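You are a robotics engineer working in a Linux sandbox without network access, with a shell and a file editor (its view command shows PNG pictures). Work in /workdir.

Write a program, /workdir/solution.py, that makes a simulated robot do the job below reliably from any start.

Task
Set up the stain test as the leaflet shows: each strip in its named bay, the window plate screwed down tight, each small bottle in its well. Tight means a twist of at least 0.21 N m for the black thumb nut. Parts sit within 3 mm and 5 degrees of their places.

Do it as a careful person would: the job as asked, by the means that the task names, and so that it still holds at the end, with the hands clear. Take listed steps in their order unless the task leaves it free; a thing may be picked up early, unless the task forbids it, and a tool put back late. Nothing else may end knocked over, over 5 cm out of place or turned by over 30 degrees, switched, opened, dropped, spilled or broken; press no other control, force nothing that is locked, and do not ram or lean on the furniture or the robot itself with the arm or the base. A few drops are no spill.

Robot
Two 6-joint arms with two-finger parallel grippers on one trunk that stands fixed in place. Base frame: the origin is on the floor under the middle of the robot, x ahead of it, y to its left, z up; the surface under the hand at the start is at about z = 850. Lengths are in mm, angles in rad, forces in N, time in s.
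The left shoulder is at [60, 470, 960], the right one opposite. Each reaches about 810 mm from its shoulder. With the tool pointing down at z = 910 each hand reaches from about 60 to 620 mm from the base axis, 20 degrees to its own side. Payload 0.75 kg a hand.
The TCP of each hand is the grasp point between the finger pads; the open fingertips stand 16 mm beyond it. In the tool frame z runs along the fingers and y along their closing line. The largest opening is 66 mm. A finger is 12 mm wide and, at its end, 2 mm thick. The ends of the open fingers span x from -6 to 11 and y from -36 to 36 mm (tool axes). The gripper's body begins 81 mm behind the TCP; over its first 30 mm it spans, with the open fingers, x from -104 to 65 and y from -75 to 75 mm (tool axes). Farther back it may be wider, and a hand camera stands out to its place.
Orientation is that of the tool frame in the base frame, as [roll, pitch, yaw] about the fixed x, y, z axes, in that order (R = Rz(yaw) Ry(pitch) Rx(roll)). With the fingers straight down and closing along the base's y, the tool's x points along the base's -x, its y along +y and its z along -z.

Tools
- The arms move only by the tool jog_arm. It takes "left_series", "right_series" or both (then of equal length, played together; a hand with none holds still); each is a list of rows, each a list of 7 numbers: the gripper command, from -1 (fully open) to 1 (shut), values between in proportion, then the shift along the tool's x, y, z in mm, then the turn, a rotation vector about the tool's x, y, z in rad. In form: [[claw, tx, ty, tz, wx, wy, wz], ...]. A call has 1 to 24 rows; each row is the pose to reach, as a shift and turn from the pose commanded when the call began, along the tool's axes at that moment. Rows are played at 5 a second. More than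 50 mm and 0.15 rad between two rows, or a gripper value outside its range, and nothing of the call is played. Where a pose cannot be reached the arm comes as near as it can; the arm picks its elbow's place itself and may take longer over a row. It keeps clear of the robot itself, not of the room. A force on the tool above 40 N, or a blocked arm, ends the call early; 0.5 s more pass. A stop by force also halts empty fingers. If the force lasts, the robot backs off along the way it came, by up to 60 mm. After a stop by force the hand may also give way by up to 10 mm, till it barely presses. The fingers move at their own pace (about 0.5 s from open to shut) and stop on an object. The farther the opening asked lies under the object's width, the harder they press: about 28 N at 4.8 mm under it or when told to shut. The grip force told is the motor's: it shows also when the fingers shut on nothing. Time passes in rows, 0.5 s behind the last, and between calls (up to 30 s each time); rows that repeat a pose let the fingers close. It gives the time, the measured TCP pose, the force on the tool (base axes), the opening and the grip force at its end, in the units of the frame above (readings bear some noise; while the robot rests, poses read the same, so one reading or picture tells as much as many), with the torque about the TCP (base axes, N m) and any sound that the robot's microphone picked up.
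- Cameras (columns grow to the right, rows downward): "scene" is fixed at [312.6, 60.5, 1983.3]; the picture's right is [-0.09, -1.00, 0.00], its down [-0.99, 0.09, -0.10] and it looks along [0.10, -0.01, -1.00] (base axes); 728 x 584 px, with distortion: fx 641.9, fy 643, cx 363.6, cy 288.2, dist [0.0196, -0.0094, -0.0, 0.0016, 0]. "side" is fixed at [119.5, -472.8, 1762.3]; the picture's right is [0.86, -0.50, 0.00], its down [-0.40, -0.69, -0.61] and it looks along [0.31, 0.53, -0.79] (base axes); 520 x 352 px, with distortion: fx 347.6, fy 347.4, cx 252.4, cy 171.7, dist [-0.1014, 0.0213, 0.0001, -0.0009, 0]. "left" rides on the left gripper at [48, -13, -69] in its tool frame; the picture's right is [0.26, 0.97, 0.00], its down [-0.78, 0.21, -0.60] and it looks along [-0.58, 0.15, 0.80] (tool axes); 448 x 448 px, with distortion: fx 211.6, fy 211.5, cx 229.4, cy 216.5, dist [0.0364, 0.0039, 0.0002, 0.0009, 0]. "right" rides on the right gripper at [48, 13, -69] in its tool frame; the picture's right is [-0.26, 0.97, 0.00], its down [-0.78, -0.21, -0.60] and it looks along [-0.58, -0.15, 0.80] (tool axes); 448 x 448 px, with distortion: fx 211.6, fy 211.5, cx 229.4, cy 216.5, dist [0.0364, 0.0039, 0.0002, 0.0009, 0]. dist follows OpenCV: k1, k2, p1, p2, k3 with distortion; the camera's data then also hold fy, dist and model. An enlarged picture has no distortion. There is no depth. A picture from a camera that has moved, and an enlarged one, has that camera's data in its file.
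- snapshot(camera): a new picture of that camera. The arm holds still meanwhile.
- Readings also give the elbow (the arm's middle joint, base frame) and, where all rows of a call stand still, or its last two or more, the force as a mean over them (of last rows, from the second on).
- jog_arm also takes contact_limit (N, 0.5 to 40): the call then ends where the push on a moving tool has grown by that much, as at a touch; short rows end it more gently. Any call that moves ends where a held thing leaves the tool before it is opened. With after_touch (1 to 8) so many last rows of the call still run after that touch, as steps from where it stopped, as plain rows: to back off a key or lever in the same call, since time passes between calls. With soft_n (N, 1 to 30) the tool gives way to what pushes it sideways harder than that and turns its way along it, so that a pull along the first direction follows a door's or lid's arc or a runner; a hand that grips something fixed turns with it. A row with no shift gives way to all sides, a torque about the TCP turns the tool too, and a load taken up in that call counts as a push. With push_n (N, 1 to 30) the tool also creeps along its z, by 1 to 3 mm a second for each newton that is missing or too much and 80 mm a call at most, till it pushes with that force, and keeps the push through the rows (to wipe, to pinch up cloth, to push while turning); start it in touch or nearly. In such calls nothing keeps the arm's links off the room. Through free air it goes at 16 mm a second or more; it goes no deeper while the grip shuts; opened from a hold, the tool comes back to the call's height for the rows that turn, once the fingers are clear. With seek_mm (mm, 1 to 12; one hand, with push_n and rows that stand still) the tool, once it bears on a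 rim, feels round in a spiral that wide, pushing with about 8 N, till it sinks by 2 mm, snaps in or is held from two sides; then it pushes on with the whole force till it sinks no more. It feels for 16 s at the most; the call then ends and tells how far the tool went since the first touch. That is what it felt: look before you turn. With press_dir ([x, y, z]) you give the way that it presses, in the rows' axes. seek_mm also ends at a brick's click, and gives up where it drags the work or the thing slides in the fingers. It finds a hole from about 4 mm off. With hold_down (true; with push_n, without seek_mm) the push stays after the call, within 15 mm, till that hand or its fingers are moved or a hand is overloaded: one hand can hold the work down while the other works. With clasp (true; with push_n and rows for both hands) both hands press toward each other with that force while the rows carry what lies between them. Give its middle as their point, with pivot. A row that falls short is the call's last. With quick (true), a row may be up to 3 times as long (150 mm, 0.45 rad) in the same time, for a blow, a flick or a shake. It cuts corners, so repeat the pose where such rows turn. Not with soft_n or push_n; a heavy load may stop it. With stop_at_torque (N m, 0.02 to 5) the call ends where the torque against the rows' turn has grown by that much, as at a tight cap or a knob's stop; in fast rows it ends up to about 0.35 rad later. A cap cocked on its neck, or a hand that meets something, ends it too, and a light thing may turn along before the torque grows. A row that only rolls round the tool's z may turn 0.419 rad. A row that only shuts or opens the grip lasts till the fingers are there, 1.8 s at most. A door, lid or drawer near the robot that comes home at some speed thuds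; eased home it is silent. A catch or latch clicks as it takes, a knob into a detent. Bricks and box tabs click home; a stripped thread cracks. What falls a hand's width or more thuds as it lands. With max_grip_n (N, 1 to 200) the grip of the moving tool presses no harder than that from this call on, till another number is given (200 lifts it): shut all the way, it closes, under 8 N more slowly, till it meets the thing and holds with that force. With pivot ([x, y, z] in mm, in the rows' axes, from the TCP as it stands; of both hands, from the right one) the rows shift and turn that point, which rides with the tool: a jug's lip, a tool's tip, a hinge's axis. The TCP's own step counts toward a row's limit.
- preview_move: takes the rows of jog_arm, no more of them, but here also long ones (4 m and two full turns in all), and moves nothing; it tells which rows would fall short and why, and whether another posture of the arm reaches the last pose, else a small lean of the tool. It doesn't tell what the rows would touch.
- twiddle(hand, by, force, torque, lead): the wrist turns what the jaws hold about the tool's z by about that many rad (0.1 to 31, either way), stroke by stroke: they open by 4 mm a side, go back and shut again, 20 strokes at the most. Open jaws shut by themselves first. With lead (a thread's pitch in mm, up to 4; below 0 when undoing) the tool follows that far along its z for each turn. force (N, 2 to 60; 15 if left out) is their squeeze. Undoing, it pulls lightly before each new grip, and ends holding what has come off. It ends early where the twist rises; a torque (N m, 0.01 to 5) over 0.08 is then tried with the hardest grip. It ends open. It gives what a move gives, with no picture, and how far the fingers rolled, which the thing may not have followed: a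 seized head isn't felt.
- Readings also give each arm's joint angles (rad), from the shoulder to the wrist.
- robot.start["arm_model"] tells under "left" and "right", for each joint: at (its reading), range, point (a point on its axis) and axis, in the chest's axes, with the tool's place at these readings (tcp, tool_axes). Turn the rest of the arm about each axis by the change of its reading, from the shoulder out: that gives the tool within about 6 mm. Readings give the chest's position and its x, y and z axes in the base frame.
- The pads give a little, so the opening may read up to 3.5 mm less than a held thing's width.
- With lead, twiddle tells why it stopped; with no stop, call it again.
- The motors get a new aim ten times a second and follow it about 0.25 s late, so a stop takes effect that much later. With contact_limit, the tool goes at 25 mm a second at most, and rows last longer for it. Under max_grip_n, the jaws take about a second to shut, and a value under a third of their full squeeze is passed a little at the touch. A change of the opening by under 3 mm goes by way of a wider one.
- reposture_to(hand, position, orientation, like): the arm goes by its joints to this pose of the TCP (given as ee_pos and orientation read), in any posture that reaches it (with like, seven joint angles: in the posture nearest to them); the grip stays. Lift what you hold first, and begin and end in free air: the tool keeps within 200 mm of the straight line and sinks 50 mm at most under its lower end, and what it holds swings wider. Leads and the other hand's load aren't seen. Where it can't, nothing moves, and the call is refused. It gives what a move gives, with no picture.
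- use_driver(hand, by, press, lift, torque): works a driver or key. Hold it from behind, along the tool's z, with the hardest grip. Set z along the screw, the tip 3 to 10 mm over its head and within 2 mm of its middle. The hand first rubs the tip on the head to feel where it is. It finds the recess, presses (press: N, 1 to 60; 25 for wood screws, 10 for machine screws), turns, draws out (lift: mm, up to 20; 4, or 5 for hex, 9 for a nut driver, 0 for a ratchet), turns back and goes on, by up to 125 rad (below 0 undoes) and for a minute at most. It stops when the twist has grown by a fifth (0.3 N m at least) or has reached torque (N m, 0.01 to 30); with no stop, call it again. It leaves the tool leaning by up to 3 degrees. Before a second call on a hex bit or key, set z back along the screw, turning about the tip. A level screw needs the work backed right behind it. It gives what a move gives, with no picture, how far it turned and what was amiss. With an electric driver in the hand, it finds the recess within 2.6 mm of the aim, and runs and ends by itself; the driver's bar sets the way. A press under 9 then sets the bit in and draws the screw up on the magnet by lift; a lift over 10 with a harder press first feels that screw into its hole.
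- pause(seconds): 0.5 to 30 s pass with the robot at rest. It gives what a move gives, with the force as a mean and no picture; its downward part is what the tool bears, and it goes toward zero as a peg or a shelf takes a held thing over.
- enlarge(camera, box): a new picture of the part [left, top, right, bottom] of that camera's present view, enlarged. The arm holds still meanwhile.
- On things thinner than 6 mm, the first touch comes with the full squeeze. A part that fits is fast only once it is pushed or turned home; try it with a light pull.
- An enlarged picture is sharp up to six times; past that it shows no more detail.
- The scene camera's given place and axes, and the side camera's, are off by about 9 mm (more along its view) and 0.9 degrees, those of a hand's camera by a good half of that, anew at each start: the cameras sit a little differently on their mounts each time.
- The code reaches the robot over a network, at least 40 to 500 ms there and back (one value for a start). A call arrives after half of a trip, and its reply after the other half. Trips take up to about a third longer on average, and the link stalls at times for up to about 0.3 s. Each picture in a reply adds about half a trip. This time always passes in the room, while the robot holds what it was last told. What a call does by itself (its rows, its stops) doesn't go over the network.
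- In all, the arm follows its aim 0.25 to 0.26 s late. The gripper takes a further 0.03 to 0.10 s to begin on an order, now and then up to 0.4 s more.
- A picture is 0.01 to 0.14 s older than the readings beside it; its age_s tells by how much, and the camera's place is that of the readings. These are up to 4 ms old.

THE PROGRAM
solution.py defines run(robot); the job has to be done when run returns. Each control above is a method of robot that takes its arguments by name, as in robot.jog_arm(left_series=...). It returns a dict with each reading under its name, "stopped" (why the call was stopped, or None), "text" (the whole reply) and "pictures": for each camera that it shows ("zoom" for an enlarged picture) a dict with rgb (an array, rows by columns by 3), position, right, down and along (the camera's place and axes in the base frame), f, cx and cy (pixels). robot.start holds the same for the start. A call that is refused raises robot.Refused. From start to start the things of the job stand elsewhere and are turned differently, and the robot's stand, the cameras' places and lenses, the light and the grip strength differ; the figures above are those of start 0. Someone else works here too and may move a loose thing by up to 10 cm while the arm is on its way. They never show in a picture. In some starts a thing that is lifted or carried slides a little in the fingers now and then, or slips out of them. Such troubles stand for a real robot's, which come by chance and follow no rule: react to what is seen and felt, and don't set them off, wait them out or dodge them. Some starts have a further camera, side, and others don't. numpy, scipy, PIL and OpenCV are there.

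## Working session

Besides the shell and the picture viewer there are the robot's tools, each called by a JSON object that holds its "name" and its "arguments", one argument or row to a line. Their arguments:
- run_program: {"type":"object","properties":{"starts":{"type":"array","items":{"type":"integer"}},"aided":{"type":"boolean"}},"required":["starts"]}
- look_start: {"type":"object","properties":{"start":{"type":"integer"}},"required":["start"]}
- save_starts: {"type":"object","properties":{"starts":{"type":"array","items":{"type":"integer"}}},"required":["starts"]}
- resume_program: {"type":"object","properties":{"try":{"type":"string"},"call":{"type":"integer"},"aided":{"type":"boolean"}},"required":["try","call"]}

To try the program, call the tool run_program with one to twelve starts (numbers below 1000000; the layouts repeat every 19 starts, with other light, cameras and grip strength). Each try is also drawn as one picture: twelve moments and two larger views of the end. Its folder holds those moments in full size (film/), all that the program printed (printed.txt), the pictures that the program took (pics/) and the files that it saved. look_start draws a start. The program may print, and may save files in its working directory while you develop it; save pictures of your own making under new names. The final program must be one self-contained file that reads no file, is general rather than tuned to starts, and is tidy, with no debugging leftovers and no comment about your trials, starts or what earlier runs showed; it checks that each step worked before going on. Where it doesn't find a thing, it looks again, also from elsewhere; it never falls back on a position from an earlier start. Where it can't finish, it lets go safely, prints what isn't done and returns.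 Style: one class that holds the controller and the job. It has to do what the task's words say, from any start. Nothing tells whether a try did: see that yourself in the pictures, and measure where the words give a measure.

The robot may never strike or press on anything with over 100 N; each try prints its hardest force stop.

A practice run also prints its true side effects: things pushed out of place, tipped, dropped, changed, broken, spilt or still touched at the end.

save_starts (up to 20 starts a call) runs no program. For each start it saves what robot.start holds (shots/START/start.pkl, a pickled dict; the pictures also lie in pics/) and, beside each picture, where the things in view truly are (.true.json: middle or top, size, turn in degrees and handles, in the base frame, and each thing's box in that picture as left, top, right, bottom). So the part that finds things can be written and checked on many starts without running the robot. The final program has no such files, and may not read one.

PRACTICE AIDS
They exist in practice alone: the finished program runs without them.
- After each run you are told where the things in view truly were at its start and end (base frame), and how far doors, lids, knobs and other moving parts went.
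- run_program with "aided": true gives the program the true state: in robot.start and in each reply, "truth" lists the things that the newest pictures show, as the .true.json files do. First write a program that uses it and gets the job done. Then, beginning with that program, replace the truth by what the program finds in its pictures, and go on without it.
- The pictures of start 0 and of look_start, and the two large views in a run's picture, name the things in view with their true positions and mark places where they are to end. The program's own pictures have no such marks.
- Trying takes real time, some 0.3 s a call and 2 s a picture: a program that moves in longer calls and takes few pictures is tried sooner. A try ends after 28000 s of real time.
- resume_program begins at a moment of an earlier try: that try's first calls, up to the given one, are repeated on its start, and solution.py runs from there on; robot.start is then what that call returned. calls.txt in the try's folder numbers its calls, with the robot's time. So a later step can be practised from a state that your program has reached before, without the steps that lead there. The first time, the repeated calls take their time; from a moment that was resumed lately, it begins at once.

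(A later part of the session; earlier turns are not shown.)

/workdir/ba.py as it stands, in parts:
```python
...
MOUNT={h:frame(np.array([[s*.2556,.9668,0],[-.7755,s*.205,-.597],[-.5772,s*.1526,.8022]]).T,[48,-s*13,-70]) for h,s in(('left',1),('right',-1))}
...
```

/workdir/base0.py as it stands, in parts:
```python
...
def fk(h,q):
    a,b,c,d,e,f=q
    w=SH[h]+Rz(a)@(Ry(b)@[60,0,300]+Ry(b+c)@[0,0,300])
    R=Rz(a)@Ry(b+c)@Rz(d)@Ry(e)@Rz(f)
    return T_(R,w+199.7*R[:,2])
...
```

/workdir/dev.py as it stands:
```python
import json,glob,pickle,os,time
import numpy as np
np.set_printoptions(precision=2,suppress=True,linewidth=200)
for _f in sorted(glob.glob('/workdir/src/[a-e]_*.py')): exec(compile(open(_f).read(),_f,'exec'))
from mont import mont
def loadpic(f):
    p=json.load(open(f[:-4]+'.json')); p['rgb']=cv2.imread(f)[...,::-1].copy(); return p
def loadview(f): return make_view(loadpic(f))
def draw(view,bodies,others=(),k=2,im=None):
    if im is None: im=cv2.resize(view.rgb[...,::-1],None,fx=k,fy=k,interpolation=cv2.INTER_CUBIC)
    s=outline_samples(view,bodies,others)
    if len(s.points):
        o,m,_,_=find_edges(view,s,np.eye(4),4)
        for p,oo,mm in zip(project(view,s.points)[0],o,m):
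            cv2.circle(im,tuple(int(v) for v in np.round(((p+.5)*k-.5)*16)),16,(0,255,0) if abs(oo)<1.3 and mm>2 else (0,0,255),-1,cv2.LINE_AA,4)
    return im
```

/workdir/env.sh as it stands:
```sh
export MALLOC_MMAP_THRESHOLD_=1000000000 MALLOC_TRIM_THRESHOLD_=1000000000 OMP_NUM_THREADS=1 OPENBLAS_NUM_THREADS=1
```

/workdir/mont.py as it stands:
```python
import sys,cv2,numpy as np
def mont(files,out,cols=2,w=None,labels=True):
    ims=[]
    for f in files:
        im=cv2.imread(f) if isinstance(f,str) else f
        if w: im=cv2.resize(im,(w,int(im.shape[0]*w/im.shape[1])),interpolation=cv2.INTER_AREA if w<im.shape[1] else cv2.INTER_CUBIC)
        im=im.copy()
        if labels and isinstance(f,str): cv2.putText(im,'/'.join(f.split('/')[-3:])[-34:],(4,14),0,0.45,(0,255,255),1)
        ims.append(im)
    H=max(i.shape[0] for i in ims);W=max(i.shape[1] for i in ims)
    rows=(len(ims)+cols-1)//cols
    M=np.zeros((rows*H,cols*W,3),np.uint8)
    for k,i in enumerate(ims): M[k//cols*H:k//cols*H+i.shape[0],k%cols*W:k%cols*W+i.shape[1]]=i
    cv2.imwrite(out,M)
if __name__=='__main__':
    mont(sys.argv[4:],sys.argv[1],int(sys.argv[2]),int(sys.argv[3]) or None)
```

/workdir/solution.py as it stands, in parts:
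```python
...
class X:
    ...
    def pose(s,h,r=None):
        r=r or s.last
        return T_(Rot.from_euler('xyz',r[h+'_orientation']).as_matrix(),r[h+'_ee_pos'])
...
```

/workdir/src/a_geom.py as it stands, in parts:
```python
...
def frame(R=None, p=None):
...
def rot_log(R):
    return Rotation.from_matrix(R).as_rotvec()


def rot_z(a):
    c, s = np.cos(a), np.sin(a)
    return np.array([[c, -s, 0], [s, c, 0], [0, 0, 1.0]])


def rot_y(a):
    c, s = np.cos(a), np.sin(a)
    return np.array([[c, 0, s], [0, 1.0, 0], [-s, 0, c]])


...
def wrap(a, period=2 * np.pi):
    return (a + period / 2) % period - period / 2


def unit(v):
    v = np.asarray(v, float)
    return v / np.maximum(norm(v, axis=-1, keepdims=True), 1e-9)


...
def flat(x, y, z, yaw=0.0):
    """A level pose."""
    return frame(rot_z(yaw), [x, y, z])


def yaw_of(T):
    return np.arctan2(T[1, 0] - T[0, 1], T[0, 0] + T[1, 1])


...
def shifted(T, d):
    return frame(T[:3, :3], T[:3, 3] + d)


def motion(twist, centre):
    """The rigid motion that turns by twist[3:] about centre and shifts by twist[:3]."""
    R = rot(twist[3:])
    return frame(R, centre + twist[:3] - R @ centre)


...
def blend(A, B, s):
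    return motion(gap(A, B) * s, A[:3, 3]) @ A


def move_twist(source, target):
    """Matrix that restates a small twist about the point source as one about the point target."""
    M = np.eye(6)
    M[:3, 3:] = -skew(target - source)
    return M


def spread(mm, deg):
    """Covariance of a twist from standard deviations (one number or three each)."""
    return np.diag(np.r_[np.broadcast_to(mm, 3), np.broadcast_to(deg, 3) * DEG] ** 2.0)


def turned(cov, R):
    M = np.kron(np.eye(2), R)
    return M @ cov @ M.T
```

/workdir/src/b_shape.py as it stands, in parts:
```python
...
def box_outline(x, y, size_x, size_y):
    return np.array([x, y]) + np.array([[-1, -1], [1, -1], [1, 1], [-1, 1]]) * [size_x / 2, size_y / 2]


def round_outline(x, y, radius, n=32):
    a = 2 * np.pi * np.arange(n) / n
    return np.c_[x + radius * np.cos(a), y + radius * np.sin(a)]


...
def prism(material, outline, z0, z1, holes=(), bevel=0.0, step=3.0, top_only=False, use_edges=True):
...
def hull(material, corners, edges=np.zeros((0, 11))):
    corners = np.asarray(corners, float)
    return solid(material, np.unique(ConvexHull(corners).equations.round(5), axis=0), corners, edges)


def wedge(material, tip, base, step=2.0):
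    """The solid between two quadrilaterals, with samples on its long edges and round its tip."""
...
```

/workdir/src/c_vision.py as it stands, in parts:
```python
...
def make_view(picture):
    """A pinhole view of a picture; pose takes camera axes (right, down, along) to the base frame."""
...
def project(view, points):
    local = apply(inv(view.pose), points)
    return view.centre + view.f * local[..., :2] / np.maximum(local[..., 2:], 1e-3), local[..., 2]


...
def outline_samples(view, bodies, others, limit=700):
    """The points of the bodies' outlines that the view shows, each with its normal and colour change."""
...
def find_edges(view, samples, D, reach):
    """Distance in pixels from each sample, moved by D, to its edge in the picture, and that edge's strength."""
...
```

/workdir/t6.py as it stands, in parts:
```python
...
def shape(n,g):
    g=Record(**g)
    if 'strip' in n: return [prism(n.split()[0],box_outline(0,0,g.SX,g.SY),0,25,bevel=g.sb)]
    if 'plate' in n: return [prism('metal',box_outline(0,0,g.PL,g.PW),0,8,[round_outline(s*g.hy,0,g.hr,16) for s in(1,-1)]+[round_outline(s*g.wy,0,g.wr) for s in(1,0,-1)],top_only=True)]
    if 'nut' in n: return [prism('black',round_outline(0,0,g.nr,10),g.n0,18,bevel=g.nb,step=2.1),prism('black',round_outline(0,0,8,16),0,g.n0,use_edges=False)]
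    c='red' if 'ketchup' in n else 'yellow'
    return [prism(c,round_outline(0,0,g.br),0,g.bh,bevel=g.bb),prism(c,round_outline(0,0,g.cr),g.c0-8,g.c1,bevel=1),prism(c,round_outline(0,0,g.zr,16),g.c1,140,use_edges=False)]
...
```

View /workdir/v/a.png

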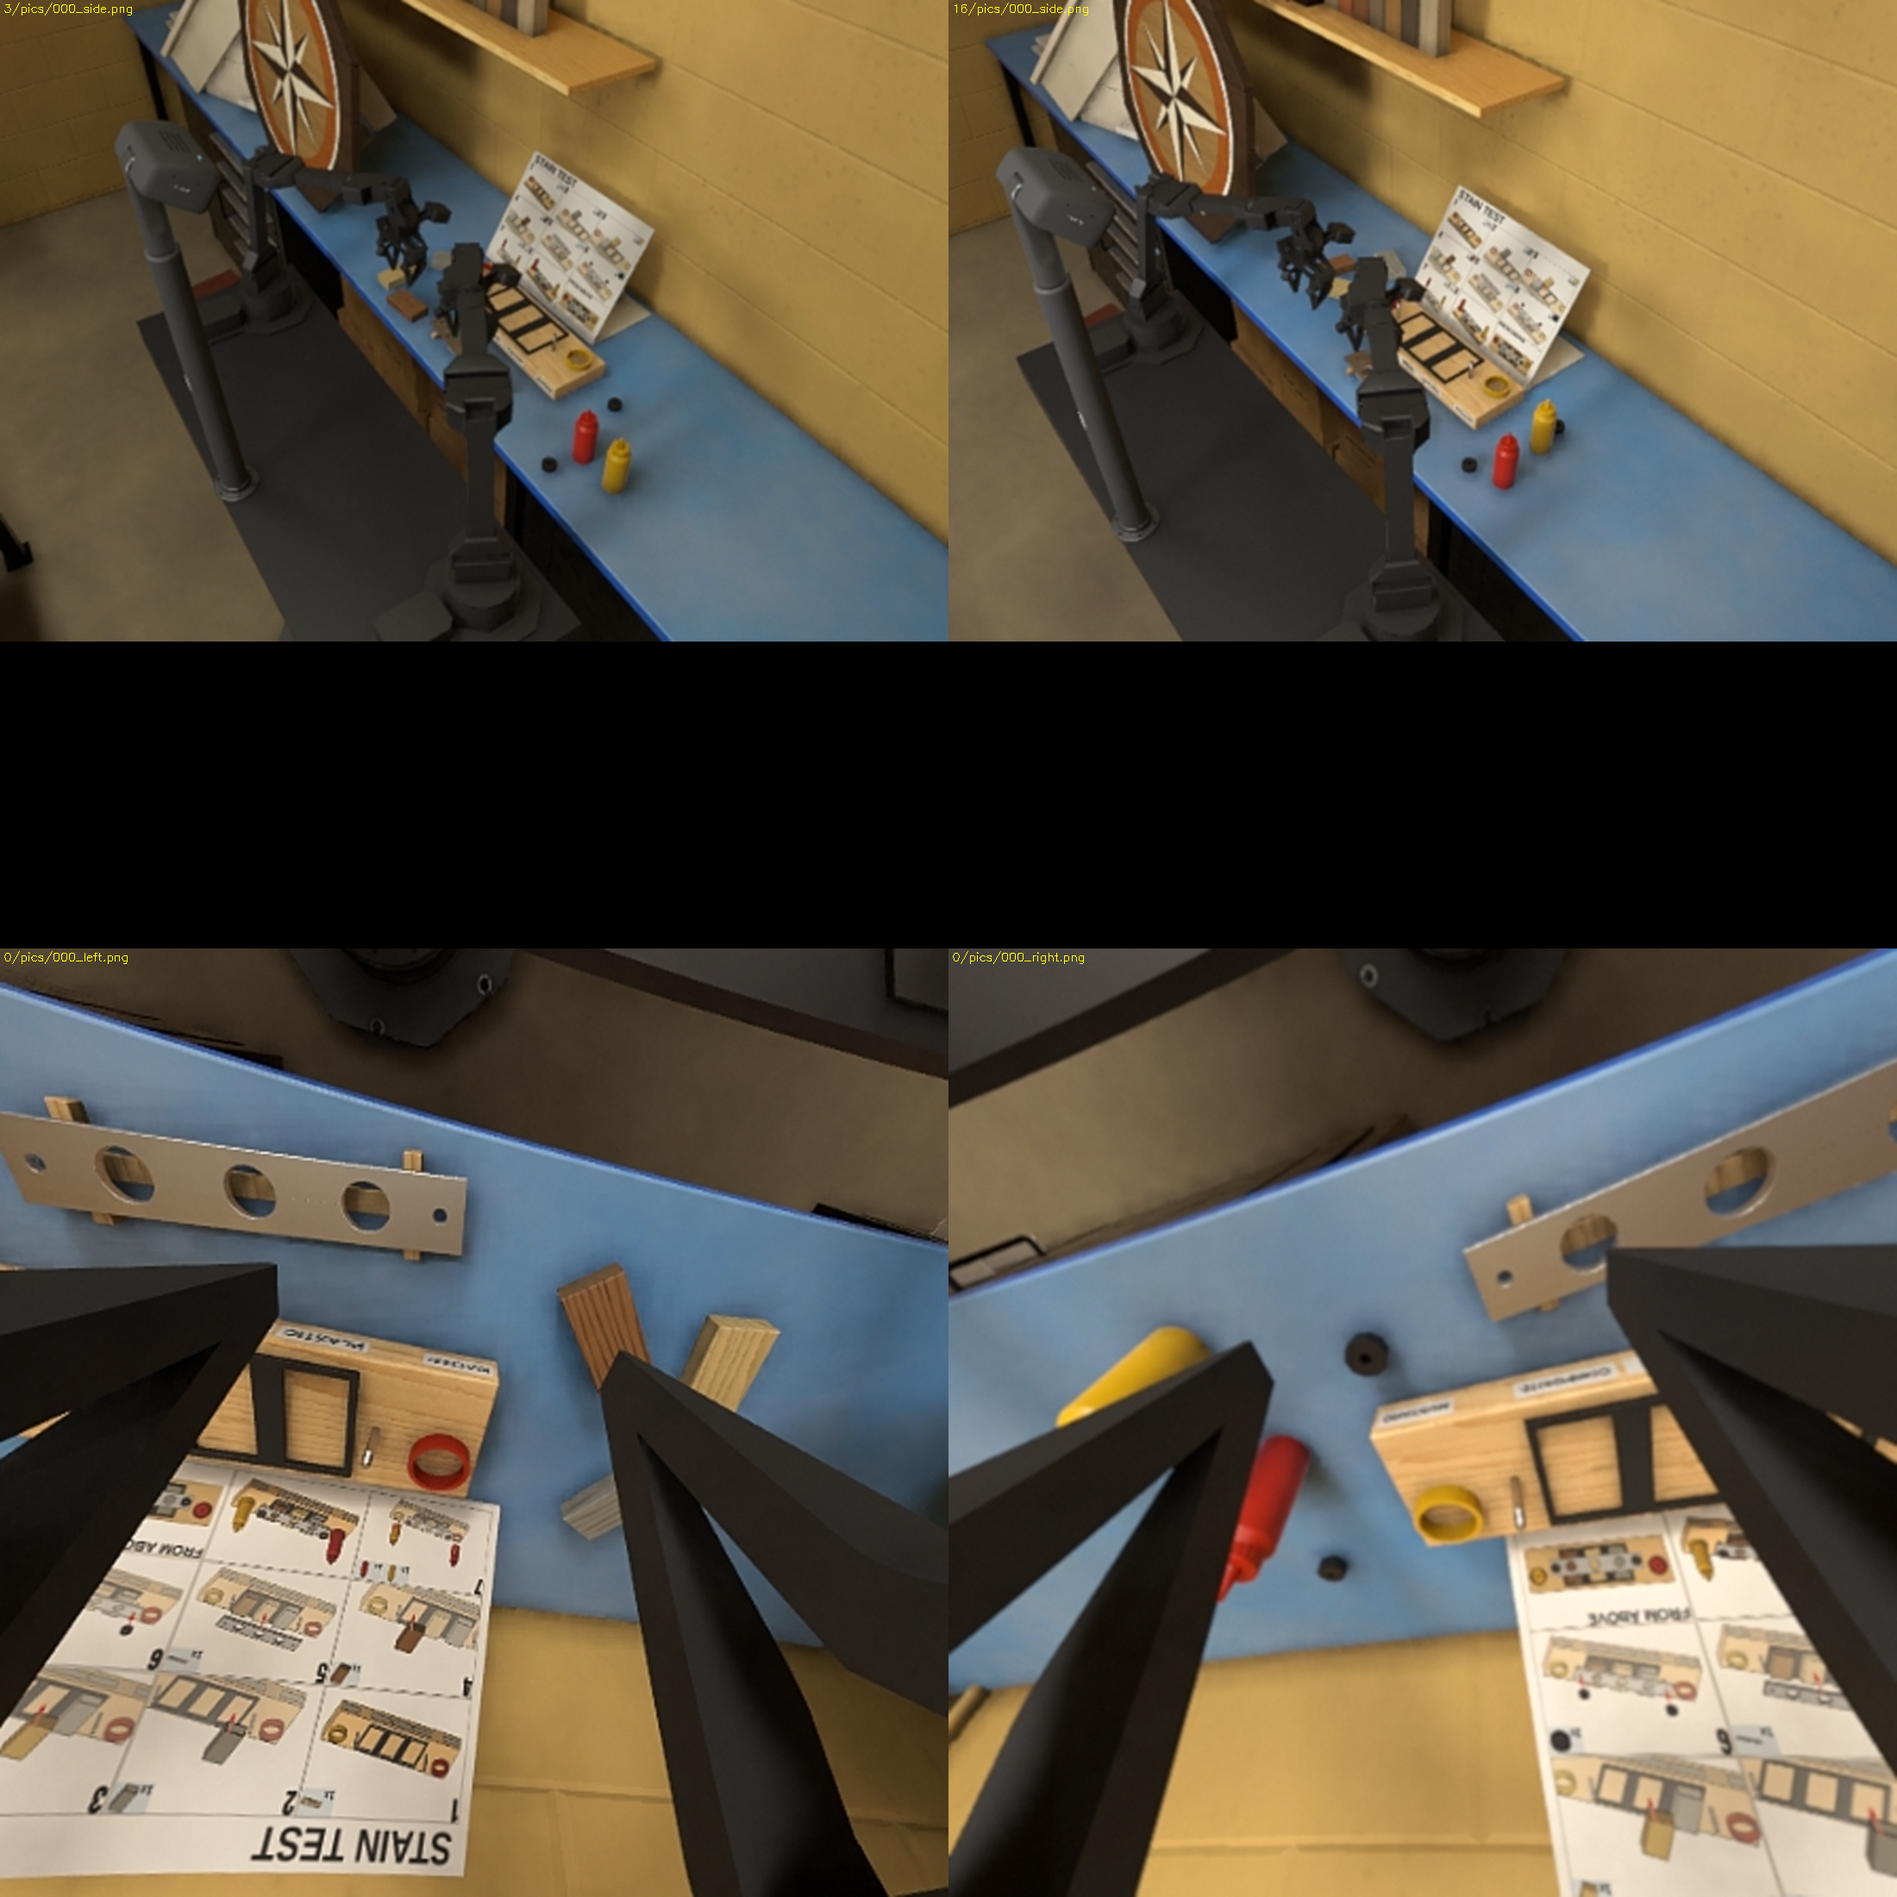

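```bash
cd /workdir
. ./env.sh; python3 - <<'E'
import pickle,numpy as np
g,D=pickle.load(open('fing.pkl','rb'));print({k:round(v,2) for k,v in g.items()})
d=pickle.load(open('shots/0/start.pkl','rb'));print([k for k in d]);print(d['arm_model']['left'])
L=pickle.load(open('runs/004_start0/log.pkl','rb'))
print([r for n,k,r,c in L if n=='jog_arm'][-1]['text'])
print([r for n,k,r,c in L if n=='snapshot'][-1])
E
cat > src/d_arm.py <<'E'

# ---------------------------------------------------------------- the arms

HANDS = ("left", "right")
SIDE = dict(left=1, right=-1)
SHOULDER = {hand: np.array([60.0, 470 * side, 960]) for hand, side in SIDE.items()}
JOINT_SIGNS = dict(left=np.array([-1, 1, 1, -1, 1, -1]), right=np.ones(6))
UPPER_ARM, CRANK, FOREARM, TOOL_LENGTH = np.hypot(60, 300), np.arctan2(60, 300), 300.0, 199.7
JOINT_LOW = np.array([-2.6, -1.7, CRANK + 0.3, -2.6, 0.2, -2.9])
JOINT_HIGH = np.array([2.6, 1.18, 2.9, 2.6, 2.1, 2.9])
DOWN = np.diag([-1.0, 1, -1])
OPENING = 66.0


def turns(axis, angles):
    """Rotation matrices about x, y or z (axis 0, 1 or 2) for an array of angles."""
    c, s, i, j = np.cos(angles), np.sin(angles), (axis + 1) % 3, (axis + 2) % 3
    R = np.zeros(np.shape(angles) + (3, 3))
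    R[..., axis, axis], R[..., i, i], R[..., j, j], R[..., j, i], R[..., i, j] = 1, c, c, s, -s
    return R


def chain(hand, q):
    """Tool pose, elbow, wrist and joint axes at the joint angles q (one set or many)."""
    a, b, c, d, e, f = np.moveaxis(np.asarray(q, float), -1, 0)
    waist = turns(2, a)
    forearm = waist @ turns(1, b + c)
    rolled = forearm @ turns(2, d)
    R = rolled @ turns(1, e) @ turns(2, f)
    elbow = SHOULDER[hand] + UPPER_ARM * (waist @ turns(1, b + CRANK))[..., 2]
    wrist = elbow + FOREARM * forearm[..., 2]
    tool = np.zeros(R.shape[:-2] + (4, 4))
    tool[..., :3, :3], tool[..., :3, 3], tool[..., 3, 3] = R, wrist + TOOL_LENGTH * R[..., 2], 1
    axes = [waist[..., 2], waist[..., 1], waist[..., 1], forearm[..., 2], rolled[..., 1], R[..., 2]]
    return Record(tool=tool, elbow=elbow, wrist=wrist, axes=axes)


def forward(hand, q):
    return chain(hand, q).tool


def inverse(hand, T):
    """Joint angles, elbow up, for one tool pose or many; out of reach the arm comes out straight."""
    w = T[..., :3, 3] - TOOL_LENGTH * T[..., :3, 2] - SHOULDER[hand]
    a = np.arctan2(w[..., 1], w[..., 0])
    bend = np.arccos(np.clip(((w ** 2).sum(-1) - UPPER_ARM ** 2 - FOREARM ** 2) / (2 * UPPER_ARM * FOREARM), -1, 1))
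    b = (np.arctan2(np.hypot(w[..., 0], w[..., 1]), w[..., 2]) - CRANK
         - np.arctan2(FOREARM * np.sin(bend), UPPER_ARM + FOREARM * np.cos(bend)))
    M = np.swapaxes(turns(2, a) @ turns(1, b + bend + CRANK), -1, -2) @ T[..., :3, :3]
    return np.stack([a, b, bend + CRANK, np.arctan2(M[..., 1, 2], M[..., 0, 2]),
                     np.arccos(np.clip(M[..., 2, 2], -1, 1)), np.arctan2(M[..., 2, 1], -M[..., 2, 0])], -1)


def within_limits(q, slack=0.0):
    return ((q > JOINT_LOW - slack) & (q < JOINT_HIGH + slack)).all(-1)


def jacobian(hand, q):
    c = chain(hand, q)
    points = [SHOULDER[hand], SHOULDER[hand], c.elbow, c.wrist, c.wrist, c.wrist]
    return np.array([np.r_[np.cross(axis, c.tool[:3, 3] - p), axis] for axis, p in zip(c.axes, points)]).T


def camera_mount(hand):
    side = SIDE[hand]
    along = unit([-0.5772, side * 0.1526, 0.8022])
    right = unit(np.cross(along, [0, 0, -1])) * np.array([1, 1, 1])
    right *= np.sign(right[1])
    return frame(np.c_[right, np.cross(along, right), along], [48, -side * 13, -70])


# An arm's errors: joint zeros, sag, the shoulder's pose, the hand's pose on the wrist, and what is left near by.
ZEROS, SAG, FOOT, WRIST, LOCAL = slice(0, 6), slice(6, 10), slice(10, 16), slice(16, 22), slice(22, 28)
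ERROR_SPREAD = np.r_[[2 * DEG] * 6, [1 * DEG] * 4, [10] * 3, [1.2 * DEG] * 3, [2] * 3, [1 * DEG] * 3,
                     [1] * 3, [0.3 * DEG] * 3]


def sag_levers(hand, q):
    """How much each joint gives under gravity for a unit of each sag term."""
    J, levers = jacobian(hand, q), np.zeros((6, 4))
    levers[[1, 2, 3, 4], range(4)] = J[2, 1:5] / [500, 300, 200, 200]
    return levers


def true_tool(arm, q):
    """Where the tool really is when the motors read q."""
    e, hand = arm.errors, arm.hand
    T = (motion(e[FOOT], SHOULDER[hand]) @ forward(hand, q + e[ZEROS] + sag_levers(hand, q) @ e[SAG])
         @ motion(e[WRIST], np.zeros(3)))
    return motion(e[LOCAL], T[:3, 3]) @ T


def motor_angles(arm, T):
    """The motor readings at which the tool really is at T."""
    e, hand = arm.errors, arm.hand
    q = inverse(hand, inv(motion(e[FOOT], SHOULDER[hand])) @ motion(-e[LOCAL], T[:3, 3]) @ T
                @ inv(motion(e[WRIST], np.zeros(3)))) - e[ZEROS]
    return q - sag_levers(hand, q - sag_levers(hand, q) @ e[SAG]) @ e[SAG]


def error_effects(arm, q):
    """The twist of the tool for a unit of each error."""
    J, T = jacobian(arm.hand, q), forward(arm.hand, q)
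    return np.hstack([J, J @ sag_levers(arm.hand, q), move_twist(SHOULDER[arm.hand], T[:3, 3]),
                      np.kron(np.eye(2), T[:3, :3]), np.eye(6)])
E
python3 - <<'E'
from dev import *
import base0 as b0
from ba import MOUNT
q=np.array([.3,.4,.9,.2,1.2,-2.])
print(np.abs(forward('left',q)-b0.fk('left',q)).max(),inverse('left',forward('left',q)))
np.set_printoptions(precision=4)
print(camera_mount('left'),MOUNT['left']); print(camera_mount('right')-MOUNT['right'])
arm=Record(hand='left',errors=np.random.randn(28)*ERROR_SPREAD)
print(motor_angles(arm,true_tool(arm,q)))
T=true_tool(arm,q);H=error_effects(arm,q)
for i in range(28):
    a=Record(hand='left',errors=arm.errors.copy());a.errors[i]+=1e-5
    d=gap(T,true_tool(a,q))/1e-5
    print('%.2f'%(norm(d-H[:,i])/norm(d)),end=' ')
E
```

```text
{'tz': 16, 'tx0': np.float64(-0.19), 'tx1': np.float64(9.81), 'ty0': 0, 'ty1': np.float64(1.76), 'bx0': np.float64(-25.52), 'bx1': np.float64(20.59), 'by0': np.float64(6.98), 'by1': np.float64(25.0), 'cy0': np.float64(5.71), 'cy1': np.float64(25.31), 'ty2': np.float64(2.0), 'bias': np.float64(-0.08)}
['stopped', 'text', 'time', 'left_ee_pos', 'left_orientation', 'left_force', 'left_moment', 'left_gripper_width', 'left_grasp_force', 'left_joint angles', 'left_elbow', 'right_ee_pos', 'right_orientation', 'right_force', 'right_moment', 'right_gripper_width', 'right_grasp_force', 'right_joint angles', 'right_elbow', 'chest position', 'chest axes', 'pictures', 'arm_model']
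{'at': [0.86027, 0.03211, 0.0, 1.27182, -0.00087, 1.84778, 0.85905], 'range': [[-3.05433, 3.05433], [-1.81514, 1.22173], [0.0, 0.0], [0.03491, 3.10669], [-3.05433, 3.05433], [-1.8326, 2.19911], [-3.05433, 3.05433]], 'point': [[60.0, 470.0, -48.0], [60.0, 470.0, 0.0], [60.0, 470.0, 0.0], [105.1, 417.6, 297.9], [230.9, 271.3, 350.7], [293.8, 198.2, 377.0], [293.2, 199.1, 272.3]], 'axis': [[0.0, 0.0, -1.0], [0.7581, 0.6522, 0.0], [0.0, 0.0, 0.0], [0.7581, 0.6522, 0.0], [-0.6291, 0.7312, -0.2637], [0.7579, 0.6524, 0.0009], [0.006, -0.0083, 0.9999]], 'slides': [False, False, False, False, False, False, False], 'tcp': [292.7, 199.9, 177.3], 'tool_axes': [[-1.0, 0.0003, 0.0052], [0.0003, 1.0, 0.0083], [-0.0052, 0.0083, -1.0]]}
time: 121.3
left_ee_pos: [129.1, 250.1, 1119.9]
left_orientation: [3.136, 0.003, 2.098]
left_force: [0.1, -1.2, 0.5]
left_moment: [0.0, 0.05, 0.0]
left_gripper_width: 66.2
left_grasp_force: 0.1
left_joint angles: [1.271, -0.405, 0.0, 1.773, -0.007, 1.773, 0.225]
left_elbow: [38.0, 531.0, 1258.7]
right_ee_pos: [131.5, -248.1, 1119.3]
right_orientation: [-3.14, 0.009, -2.101]
right_force: [4.2, 9.3, 6.4]
right_moment: [0.26, 0.0, 0.03]
right_gripper_width: 66.1
right_grasp_force: 0.0
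right_joint angles: [1.262, -0.401, 0.0, 1.772, -0.003, 1.765, 0.222]
right_elbow: [42.1, -531.0, 1259.3]
right joints allow a turn about the tool's z of: [2.793, -3.142]
chest position: [-0.0, 0.1, 959.9]
chest axes: [[1.0, 0.0, 0.0], [0.0, 1.0, 0.0], [0.0, 0.0, 1.0]]
{'stopped': None, 'text': 'taken', 'taken': '', 'truth': [{'name': 'plastic test strip', 'centre': [580.0, 422.0, 862.0], 'size': [50.0, 100.0, 25.0], 'yaw': -124.0, 'tilt': 0, 'foot_top_z': [850.0, 875.0]}, {'name': 'pine test strip', 'centre': [407.0, 451.0, 862.0], 'size': [50.0, 100.0, 25.0], 'yaw': -84.0, 'tilt': 0, 'foot_top_z': [850.0, 875.0]}, {'name': 'composite test strip', 'centre': [389.0, 341.0, 862.0], 'size': [50.0, 100.0, 25.0], 'yaw': 129.0, 'tilt': 0, 'foot_top_z': [850.0, 875.0]}, {'name': 'window plate', 'centre': [342.0, 65.0, 868.0], 'size': [284.0, 50.0, 8.0], 'yaw': -83.0, 'tilt': 0, 'foot_top_z': [864.0, 872.0]}, {'name': 'small ketchup bottle', 'centre': [468.0, -279.0, 920.0], 'size': [45.0, 45.0, 140.0], 'yaw': -46.0, 'tilt': 0, 'foot_top_z': [850.0, 990.0]}, {'name': 'small mustard bottle', 'centre': [354.0, -303.0, 920.0], 'size': [45.0, 45.0, 140.0], 'yaw': -33.0, 'tilt': 0, 'foot_top_z': [850.0, 990.0]}, {'name': 'black thumb nut', 'centre': [388.0, -165.0, 859.0], 'size': [32.0, 30.0, 18.0], 'yaw': 173.0, 'tilt': 0, 'foot_top_z': [850.0, 868.0]}, {'name': 'black thumb nut', 'centre': [632.0, -309.0, 859.0], 'size': [32.0, 30.0, 18.0], 'yaw': -60.0, 'tilt': 0, 'foot_top_z': [850.0, 868.0]}, {'name': 'stain test plank', 'centre': [510.0, 40.0, 894.0], 'size': [440.0, 140.0, 88.0], 'yaw': -90.0, 'tilt': 0, 'foot_top_z': [850.0, 938.0]}, {'name': 'plate rest', 'centre': [342.0, 65.0, 857.0], 'size': [222.0, 70.0, 14.0], 'yaw': -83.0, 'tilt': 0, 'foot_top_z': [850.0, 864.0]}, {'name':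 'stain test leaflet', 'centre': [711.0, 94.0, 983.0], 'size': [420.0, 193.0, 265.0], 'yaw': -92.0, 'tilt': 0, 'foot_top_z': [850.0, 1115.0]}]}
1.1368683772161603e-13 [ 0.3  0.4  0.9  0.2  1.2 -2. ]
[[  0.2556  -0.7756  -0.5772  48.    ]
 [  0.9668   0.205    0.1526 -13.    ]
 [  0.      -0.597    0.8022 -70.    ]
 [  0.       0.       0.       1.    ]] [[  0.2556  -0.7756  -0.5772  48.    ]
 [  0.9668   0.205    0.1526 -13.    ]
 [ -0.      -0.597    0.8022 -70.    ]
 [  0.       0.       0.       1.    ]]
[[-0.  0.  0.  0.]
 [-0. -0.  0.  0.]
 [-0.  0.  0.  0.]
 [ 0.  0.  0.  0.]]
[ 0.3  0.4  0.9  0.2  1.2 -2. ]
0.04 0.05 0.04 0.05 0.05 0.97 0.05 0.04 0.05 0.05 0.00 0.00 0.00 0.08 0.04 0.04 0.06 0.06 0.03 0.07 0.07 0.03 0.00 0.00 0.00 0.00 0.00 0.01 
```

```bash
cd /workdir && python3 - <<'E'
s=open('src/d_arm.py').read()
s=s.replace("""    right = unit(np.cross(along, [0, 0, -1])) * np.array([1, 1, 1])
    right *= np.sign(right[1])
""","""    right = unit(np.cross(UP, along)) * -1
""").replace("unit(np.cross(UP, along)) * -1","unit(np.cross(along, UP))")
open('src/d_arm.py','w').write(s)
E
cat > src/e_things.py <<'E'

# ---------------------------------------------------------------- the things of the job
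# Each has its origin under its middle. The plank lies along its y, a strip along its x, the plate along its y.

TABLE = 850.0
PLANK_TOP, STUD_TOP, STUD_Y = 39.5, 88.0, 125.0
BAYS = dict(plastic=75.0, pine=0.0, composite=-75.0)
WELLS = dict(red=(20.0, 185.0), yellow=(20.0, -185.0))


def plank_shape():
    bays = [box_outline(0, y, 101, 51) for y in BAYS.values()]
    return ([prism("wood", box_outline(0, 0, 140, 440), 0, PLANK_TOP, bevel=3.5, step=5),
             prism("black", box_outline(0, 0, 116.2, 215.1), PLANK_TOP, PLANK_TOP + 5, bays)]
            + [prism(colour, round_outline(*at, 27.8), PLANK_TOP, PLANK_TOP + 16, [round_outline(*at, 23.5)])
               for colour, at in WELLS.items()]
            + [prism("steel", round_outline(0, y, 4), PLANK_TOP, STUD_TOP, use_edges=False) for y in (STUD_Y, -STUD_Y)])


def strip_shape(material):
    return [prism(material, box_outline(0, 0, 100, 50), 0, 25, bevel=2)]


def plate_shape():
    holes = [round_outline(0, y, 4.75, 16) for y in (STUD_Y, -STUD_Y)] + [round_outline(0, y, 16) for y in BAYS.values()]
    return [prism("metal", box_outline(0, 0, 50, 283.5), 0, 8, holes, top_only=True)]


def rest_shape():
    return [prism("wood", box_outline(0, y, width, length), 0, 14, bevel=1)
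            for y, width, length in ((105, 70, 12), (-105, 70, 12), (0, 20, 198))]


def nut_shape():
    return [prism("black", round_outline(0, 0, 16, 10), 6, 18, bevel=0.3, step=2),
            prism("black", round_outline(0, 0, 8, 16), 0, 6, use_edges=False)]


def bottle_shape(colour):
    return [prism(colour, round_outline(0, 0, 22.3), 0, 97, bevel=4),
            prism(colour, round_outline(0, 0, 17), 95, 115, bevel=1),
            prism(colour, round_outline(0, 0, 4, 16), 115, 140, use_edges=False)]


def finger_shape(opening):
    tip = np.array([[-0.2, 0, 16], [9.8, 0, 16], [9.8, 1.8, 16], [-0.2, 2, 16]])
    base = np.array([[-25.5, 7, -55], [20.6, 5.7, -38], [20.6, 25.3, -38], [-25.5, 25, -55]])
    outline = (17, -38), (22, -45), (22, -56), (19, -81), (-23, -81), (-24, -58), (-15, -52)
    root = np.array([[x, y, z] for x, z in outline for y in (5, 25)])
    out = lambda points, side: (points + [0, opening / 2, 0]) * [1, side, 1]
    return [part for side in (1, -1)
            for part in (wedge("finger", out(tip, side), out(base, side)), hull("finger", out(root, side)))]
E
cat > src/x_ctl.py <<'E'
import pickle,time
np.set_printoptions(precision=2,suppress=True,linewidth=200)
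def tool_pose(p,yaw=0,tilt=0): return frame(rot_z(yaw*DEG)@rot_y(-tilt*DEG)@DOWN,p)
def fmt(t): return np.r_[t[:3],t[3:]/DEG]
class Ctl:
    def __init__(self, robot):
        self.robot, self.reading = robot, robot.start
        self.arms = {}
        for hand in HANDS:
            q = self.joints(hand)
            self.arms[hand] = Record(hand=hand, errors=np.zeros(28), cov=np.diag(ERROR_SPREAD ** 2), seen_at=q,
                                     mount=camera_mount(hand), aim=forward(hand, q), grip=-1.0, load=None,
                                     lead=np.array([[-4, -30, -12, -8, -8, -8], [4, 8, 12, 8, 8, 8]]) / 1000)
        self.things = {}; self.ncall=0; self.log=[]
    def joints(self, hand):
        return np.array(self.reading[hand + "_joint angles"])[[0, 1, 3, 4, 5, 6]] * JOINT_SIGNS[hand]
    def tool(self, arm):
        return true_tool(arm, self.joints(arm.hand))
    def call(self, name, **arguments):
        reply = getattr(self.robot, name)(**arguments); self.ncall+=1
        if "left_ee_pos" in reply:
            self.reading = reply
        if 'truth' in reply: self.truth=reply['truth']
        if reply['stopped']: print('  STOP',reply['stopped'])
        return reply
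    def send(self, arm, aims, hold=1, **options):
        rows, last = [], arm.aim
        for aim in aims:
            step = gap(last, aim)
            n = int(max(norm(step[:3]) / 48, norm(step[3:]) / 0.14)) + 1
            rows += [blend(last, aim, (i + 1) / n) for i in range(n)]
            last = aim
        rows += [last] * hold
        while rows:
            count = 24 if len(rows) <= 24 else 18
            part, rows = rows[:count], rows[count:]
            local = [inv(arm.aim) @ aim for aim in part]
            series = [[float(arm.grip), *map(float, T[:3, 3]), *map(float, rot_log(T[:3, :3]))] for T in local]
            reply = self.call("jog_arm", **{arm.hand + "_series": series}, **options)
            arm.aim = part[-1]
            if reply["stopped"]:
                arm.aim=forward(arm.hand,self.joints(arm.hand))
                break
        return reply
    def joint_move(self, arm, q, speed=1.0):
        q0 = inverse(arm.hand, arm.aim)
        n = int(np.abs((q - q0) * [700, 650, 500, 330, 330, 300]).max() / 40 / speed) + 1
        s=np.linspace(0,1,n+1)[1:]; 
        return self.send(arm, forward(arm.hand, q0 + np.outer(s, q - q0)), hold=2)
    def aim_for(self,arm,goal,q,lead):
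        miss=goal-q
        return np.where(miss>0.0012,arm.lead[1],np.where(miss<-0.0012,arm.lead[0],lead))
    def line(self, arm, T, step=8, **options):
        q=self.joints(arm.hand); T0=self.tool(arm); lead=inverse(arm.hand,arm.aim)-q
        d=gap(T0,T); n=int(max(norm(d[:3])/step,norm(d[3:])*200/step))+1
        aims=[];last=q
        for i in range(n):
            goal=motor_angles(arm,blend(T0,T,(i+1)/n))
            moved=np.abs(goal-last)>0.0012
            lead=self.aim_for(arm,goal,last,lead); last=np.where(moved,goal,last)
            aims.append(forward(arm.hand,last+lead))
        reply=self.send(arm,aims,**options)
        return reply
    def learn(self,arm,before):
        q=self.joints(arm.hand); lead=inverse(arm.hand,arm.aim)-q
        for side,moved in enumerate((q-before<-0.001,q-before>0.001)):
            arm.lead[side]=np.where(moved,lead,arm.lead[side])
    def settle(self,arm,T,mm=0.4,deg=0.15,tries=5,verbose=False,step=8):
        for i in range(tries):
            miss=gap(self.tool(arm),T)
            if verbose: print('   settle',fmt(miss),'dq',(1000*(motor_angles(arm,T)-self.joints(arm.hand))).round(),'lead',(1000*(inverse(arm.hand,arm.aim)-self.joints(arm.hand))).round())
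            if norm(miss[:3])<mm and norm(miss[3:])<deg*DEG: break
            before=self.joints(arm.hand); want=motor_angles(arm,T)-before
            self.line(arm,T,step=step)
            self.learn(arm,before)
            got=self.joints(arm.hand)-before
            stuck=(np.abs(got)<0.001)&(np.abs(want)>0.0012)
            arm.lead[1]+=np.where(stuck&(want>0),want+0.001,0); arm.lead[0]+=np.where(stuck&(want<0),want-0.001,0)
        return gap(self.tool(arm),T)
    def grip(self,arm,opening,rows=4,**o):
        arm.grip=float(np.clip(1-2*opening/OPENING,-1,1)); return self.send(arm,[],hold=rows,**o)
    def width(self,arm): return self.reading[arm.hand+'_gripper_width']
    def view(self,arm,box=None):
        if box is None: v=make_view(self.call('snapshot',camera=arm.hand)['pictures'][arm.hand])
        else: v=make_view(self.call('enlarge',camera=arm.hand,box=box)['pictures']['zoom'])
        q=self.joints(arm.hand)
        keep=np.exp(-np.abs((q-arm.seen_at)*[500,500,400,200,200,100]).sum()/600); arm.seen_at=q
        k=np.ones(28);k[LOCAL]=keep
        arm.errors*=k; arm.cov*=np.outer(k,k); arm.cov[LOCAL,LOCAL]+=np.diag(ERROR_SPREAD[LOCAL]**2)*(1.05-keep**2)
        v.pose=self.tool(arm)@arm.mount
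        return v
    def fingers(self,arm):
        return finger_shape(self.width(arm)),self.tool(arm)
    def bodies(self,*skip):
        out=[(t.shape,t.pose) for t in self.things.values() if not any(t is s for s in skip) and not any(a.load is t for a in self.arms.values())]
        for a in self.arms.values():
            out.append(self.fingers(a))
            if a.load is not None and not any(a.load is s for s in skip): out.append((a.load.shape,self.tool(a)@a.in_hand))
        return out
    def fit_mount(self,arm,view):
        view.pose=arm.mount
        r=fit([view],[(finger_shape(self.width(arm)),np.eye(4))],[],arm.mount[:3,3],spread(4.5,.35))
        arm.mount=inv(r.D)@arm.mount; print('mount',arm.hand,fmt(r.twist),'%.2f'%r.share)
    def observe(self,arm,view,thing,cov=None):
        cov=thing.cov if cov is None else cov
        q,T=self.joints(arm.hand),self.tool(arm); centre=thing.pose[:3,3]
        view.pose=T@arm.mount
        J=move_twist(T[:3,3],centre)@error_effects(arm,q); S=cov+J@arm.cov@J.T
        r=fit([view],[(thing.shape,thing.pose)],self.bodies(thing),centre,S)
        if r.share>.5:
            K=inv(S); gain=arm.cov@J.T@K
            seen=inv(r.D@thing.pose)@T
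            arm.errors-=gain@r.twist; arm.cov-=gain@(S-r.cov)@gain.T
            thing.pose=motion(cov@K@r.twist,centre)@thing.pose
            arm.errors[LOCAL]+=gap(self.tool(arm),thing.pose@seen)
            view.pose=self.tool(arm)@arm.mount
        print('  see',thing.name,fmt(r.twist),'share %.2f n %d'%(r.share,r.count),'sd',fmt(np.sqrt(np.diag(r.cov))))
        return r
    def observe_load(self,arm,view,cov=None):
        T=self.tool(arm); view.pose=T@arm.mount; t=arm.load
        r=fit([view],[(t.shape,T@arm.in_hand)],self.bodies(t),T[:3,3],turned(spread([2,.7,2],[1,4,1]) if cov is None else cov,T[:3,:3]))
        if r.share>.4: arm.in_hand=inv(T)@r.D@T@arm.in_hand
        print('  load',fmt(np.kron(np.eye(2),T[:3,:3].T)@r.twist),'share %.2f n %d'%(r.share,r.count),'sd',fmt(np.sqrt(np.diag(r.cov))))
        return r
    def snap(self,view,name,*things,k=1.3):
        B=[(t.shape,t.pose if not any(a.load is t for a in self.arms.values()) else [self.tool(a)@a.in_hand for a in self.arms.values() if a.load is t][0]) for t in things]
        im=cv2.resize(view.rgb[...,::-1],None,fx=k,fy=k,interpolation=cv2.INTER_CUBIC)
        s=outline_samples(view,B,self.bodies(*things))
        if len(s.points):
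            o,m,_,_=find_edges(view,s,np.eye(4),4)
            for p,oo,mm in zip(project(view,s.points)[0],o,m):
                cv2.circle(im,tuple(int(v) for v in np.round(((p+.5)*k-.5)*16)),14,(0,255,0) if abs(oo)<1.3 and mm>2 else (0,0,255),-1,cv2.LINE_AA,4)
        cv2.imwrite(f'd{self.ncall:03d}_{name}.png',im)
    def from_truth(self,truth):
        n=0
        for t in truth:
            w=t['name'].split(); P=flat(*t['centre'][:2],t['foot_top_z'][0],t['yaw']*DEG+np.pi/2); cov=spread([1,1,.3],[.1,.1,1])
            if 'strip' in w: k,sh=w[0],strip_shape(w[0])
            elif 'plank' in w: k,sh,cov='plank',plank_shape(),np.zeros((6,6))
            elif 'rest' in w: k,sh='rest',rest_shape()
            elif 'plate' in w: k,sh='plate',plate_shape()
            elif 'nut' in w: k,sh='nut%d'%n,nut_shape();n+=1;P=P@flat(0,0,0,-np.pi/2)
            elif 'bottle' in w: k='red' if 'ketchup' in w else 'yellow';sh=bottle_shape(k)
            else: continue
            self.things[k]=Record(name=k,shape=sh,pose=P,cov=cov)
    def true(self,word): return [(t['centre'],t['yaw'],t['tilt'],t['foot_top_z']) for t in self.truth if word in t['name']]
    def show(self,arm,tag=''):
        r,h=self.reading,arm.hand
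        print(tag,'#%d t%.0f'%(self.ncall,r['time']),'tcp',self.tool(arm)[:3,3],'F',r.get(h+'_mean force',r[h+'_force']),'M',r[h+'_moment'],'w',r[h+'_gripper_width'],r[h+'_grasp_force'],'lead',(1000*(inverse(h,arm.aim)-self.joints(h))).round())
    def extra(self,r):
        print('   |',' | '.join(l for l in r['text'].split('\n') if not l.startswith(('left_','right_','chest','time')) and 'joints allow' not in l))
    def dump(self,name):
        pickle.dump(dict(arms=self.arms,things=self.things,ncall=self.ncall),open(name+'.pkl','wb')); print('STATE',name,self.ncall)
    def load(self,path):
        self.__dict__.update(pickle.load(open(path,'rb')))
    def go(self,arm,T,speed=1):
        return self.joint_move(arm,motor_angles(arm,T),speed)
    def begin(self,hands=HANDS):
        self.from_truth(self.robot.start['truth']);P=self.things['plank']
        for h in HANDS:
            a=self.arms[h]; self.fit_mount(a,make_view(self.robot.start['pictures'][h]))
            self.go(a,tool_pose([250,SIDE[h]*260,1100],-SIDE[h]*45))
        for h in hands:
            a=self.arms[h];s=SIDE[h]
            for p,yaw,tilt in(([-90,s*150,1060],-s*20,10),([-30,s*120,980],-s*50,20),([0,s*110,970],s*0,10)):
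                self.go(a,tool_pose(P.pose[:3,3]*[1,1,0]+p,yaw,tilt)); v=self.view(a); self.observe(a,v,P)
            self.go(a,tool_pose([250,SIDE[h]*260,1100],-SIDE[h]*45))
E
cat > e.py <<'E'
def run(robot):
    c=Ctl(robot); c.begin(['left']); a=c.arms['left']; P=c.things['plank']; t=c.things['plastic']
    yaw=wrap(yaw_of(t.pose),np.pi)
    if abs(wrap(yaw_of(t.pose)-yaw))>1: t.pose=t.pose@flat(0,0,0,np.pi)
    G=tool_pose([0,0,22],0,0)
    c.go(a,shifted(t.pose@G,[0,0,120])); c.settle(a,shifted(t.pose@G,[0,0,45]),3,1,step=25)
    v=c.view(a); c.observe(a,v,t); c.snap(v,'hover',t)
    c.settle(a,t.pose@G,verbose=True,mm=.8,deg=.3); v=c.view(a); c.observe(a,v,t); c.snap(v,'down',t); c.show(a)
    c.extra(c.grip(a,0)); c.show(a,'gripped'); a.load=t; a.in_hand=inv(c.tool(a))@t.pose
    c.line(a,shifted(c.tool(a),[0,0,100]),20); c.show(a,'lifted')
    v=c.view(a); c.observe_load(a,v); c.snap(v,'held',t)
    goal=P.pose@flat(0,75,PLANK_TOP)
    c.go(a,shifted(goal@inv(a.in_hand),[0,0,70])); c.settle(a,shifted(goal@inv(a.in_hand),[0,0,25]),2,.5)
    v=c.view(a); c.observe(a,v,P); c.observe_load(a,v); c.snap(v,'over',t,P)
    c.settle(a,shifted(goal@inv(a.in_hand),[0,0,8]),verbose=True,tries=7)
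    v=c.view(a); c.observe(a,v,P); c.observe_load(a,v); c.snap(v,'near',t,P); print('miss',fmt(gap(c.tool(a)@a.in_hand,goal)),c.true('plastic')); c.show(a)
    c.dump('near')
    c.line(a,shifted(goal@inv(a.in_hand),[0,0,-1]),3); c.show(a,'down')
    v=c.view(a); c.observe(a,v,P); c.observe_load(a,v); c.snap(v,'in',t,P); print('miss',fmt(gap(c.tool(a)@a.in_hand,goal)),c.true('plastic'))
    c.extra(c.grip(a,66)); t.pose=c.tool(a)@a.in_hand; a.load=None
    c.line(a,shifted(c.tool(a),[0,0,50]),15)
    v=c.view(a); c.observe(a,v,P); c.observe(a,v,t,spread(2,2)); c.snap(v,'left',t,P); print('miss',fmt(gap(t.pose,goal)),c.true('plastic'))
E
cat > mk.sh <<'E'
cat src/[a-e]_*.py src/x_ctl.py e.py > solution.py
E
sh mk.sh; python3 -c "import solution"
```

```text
(no output)
```

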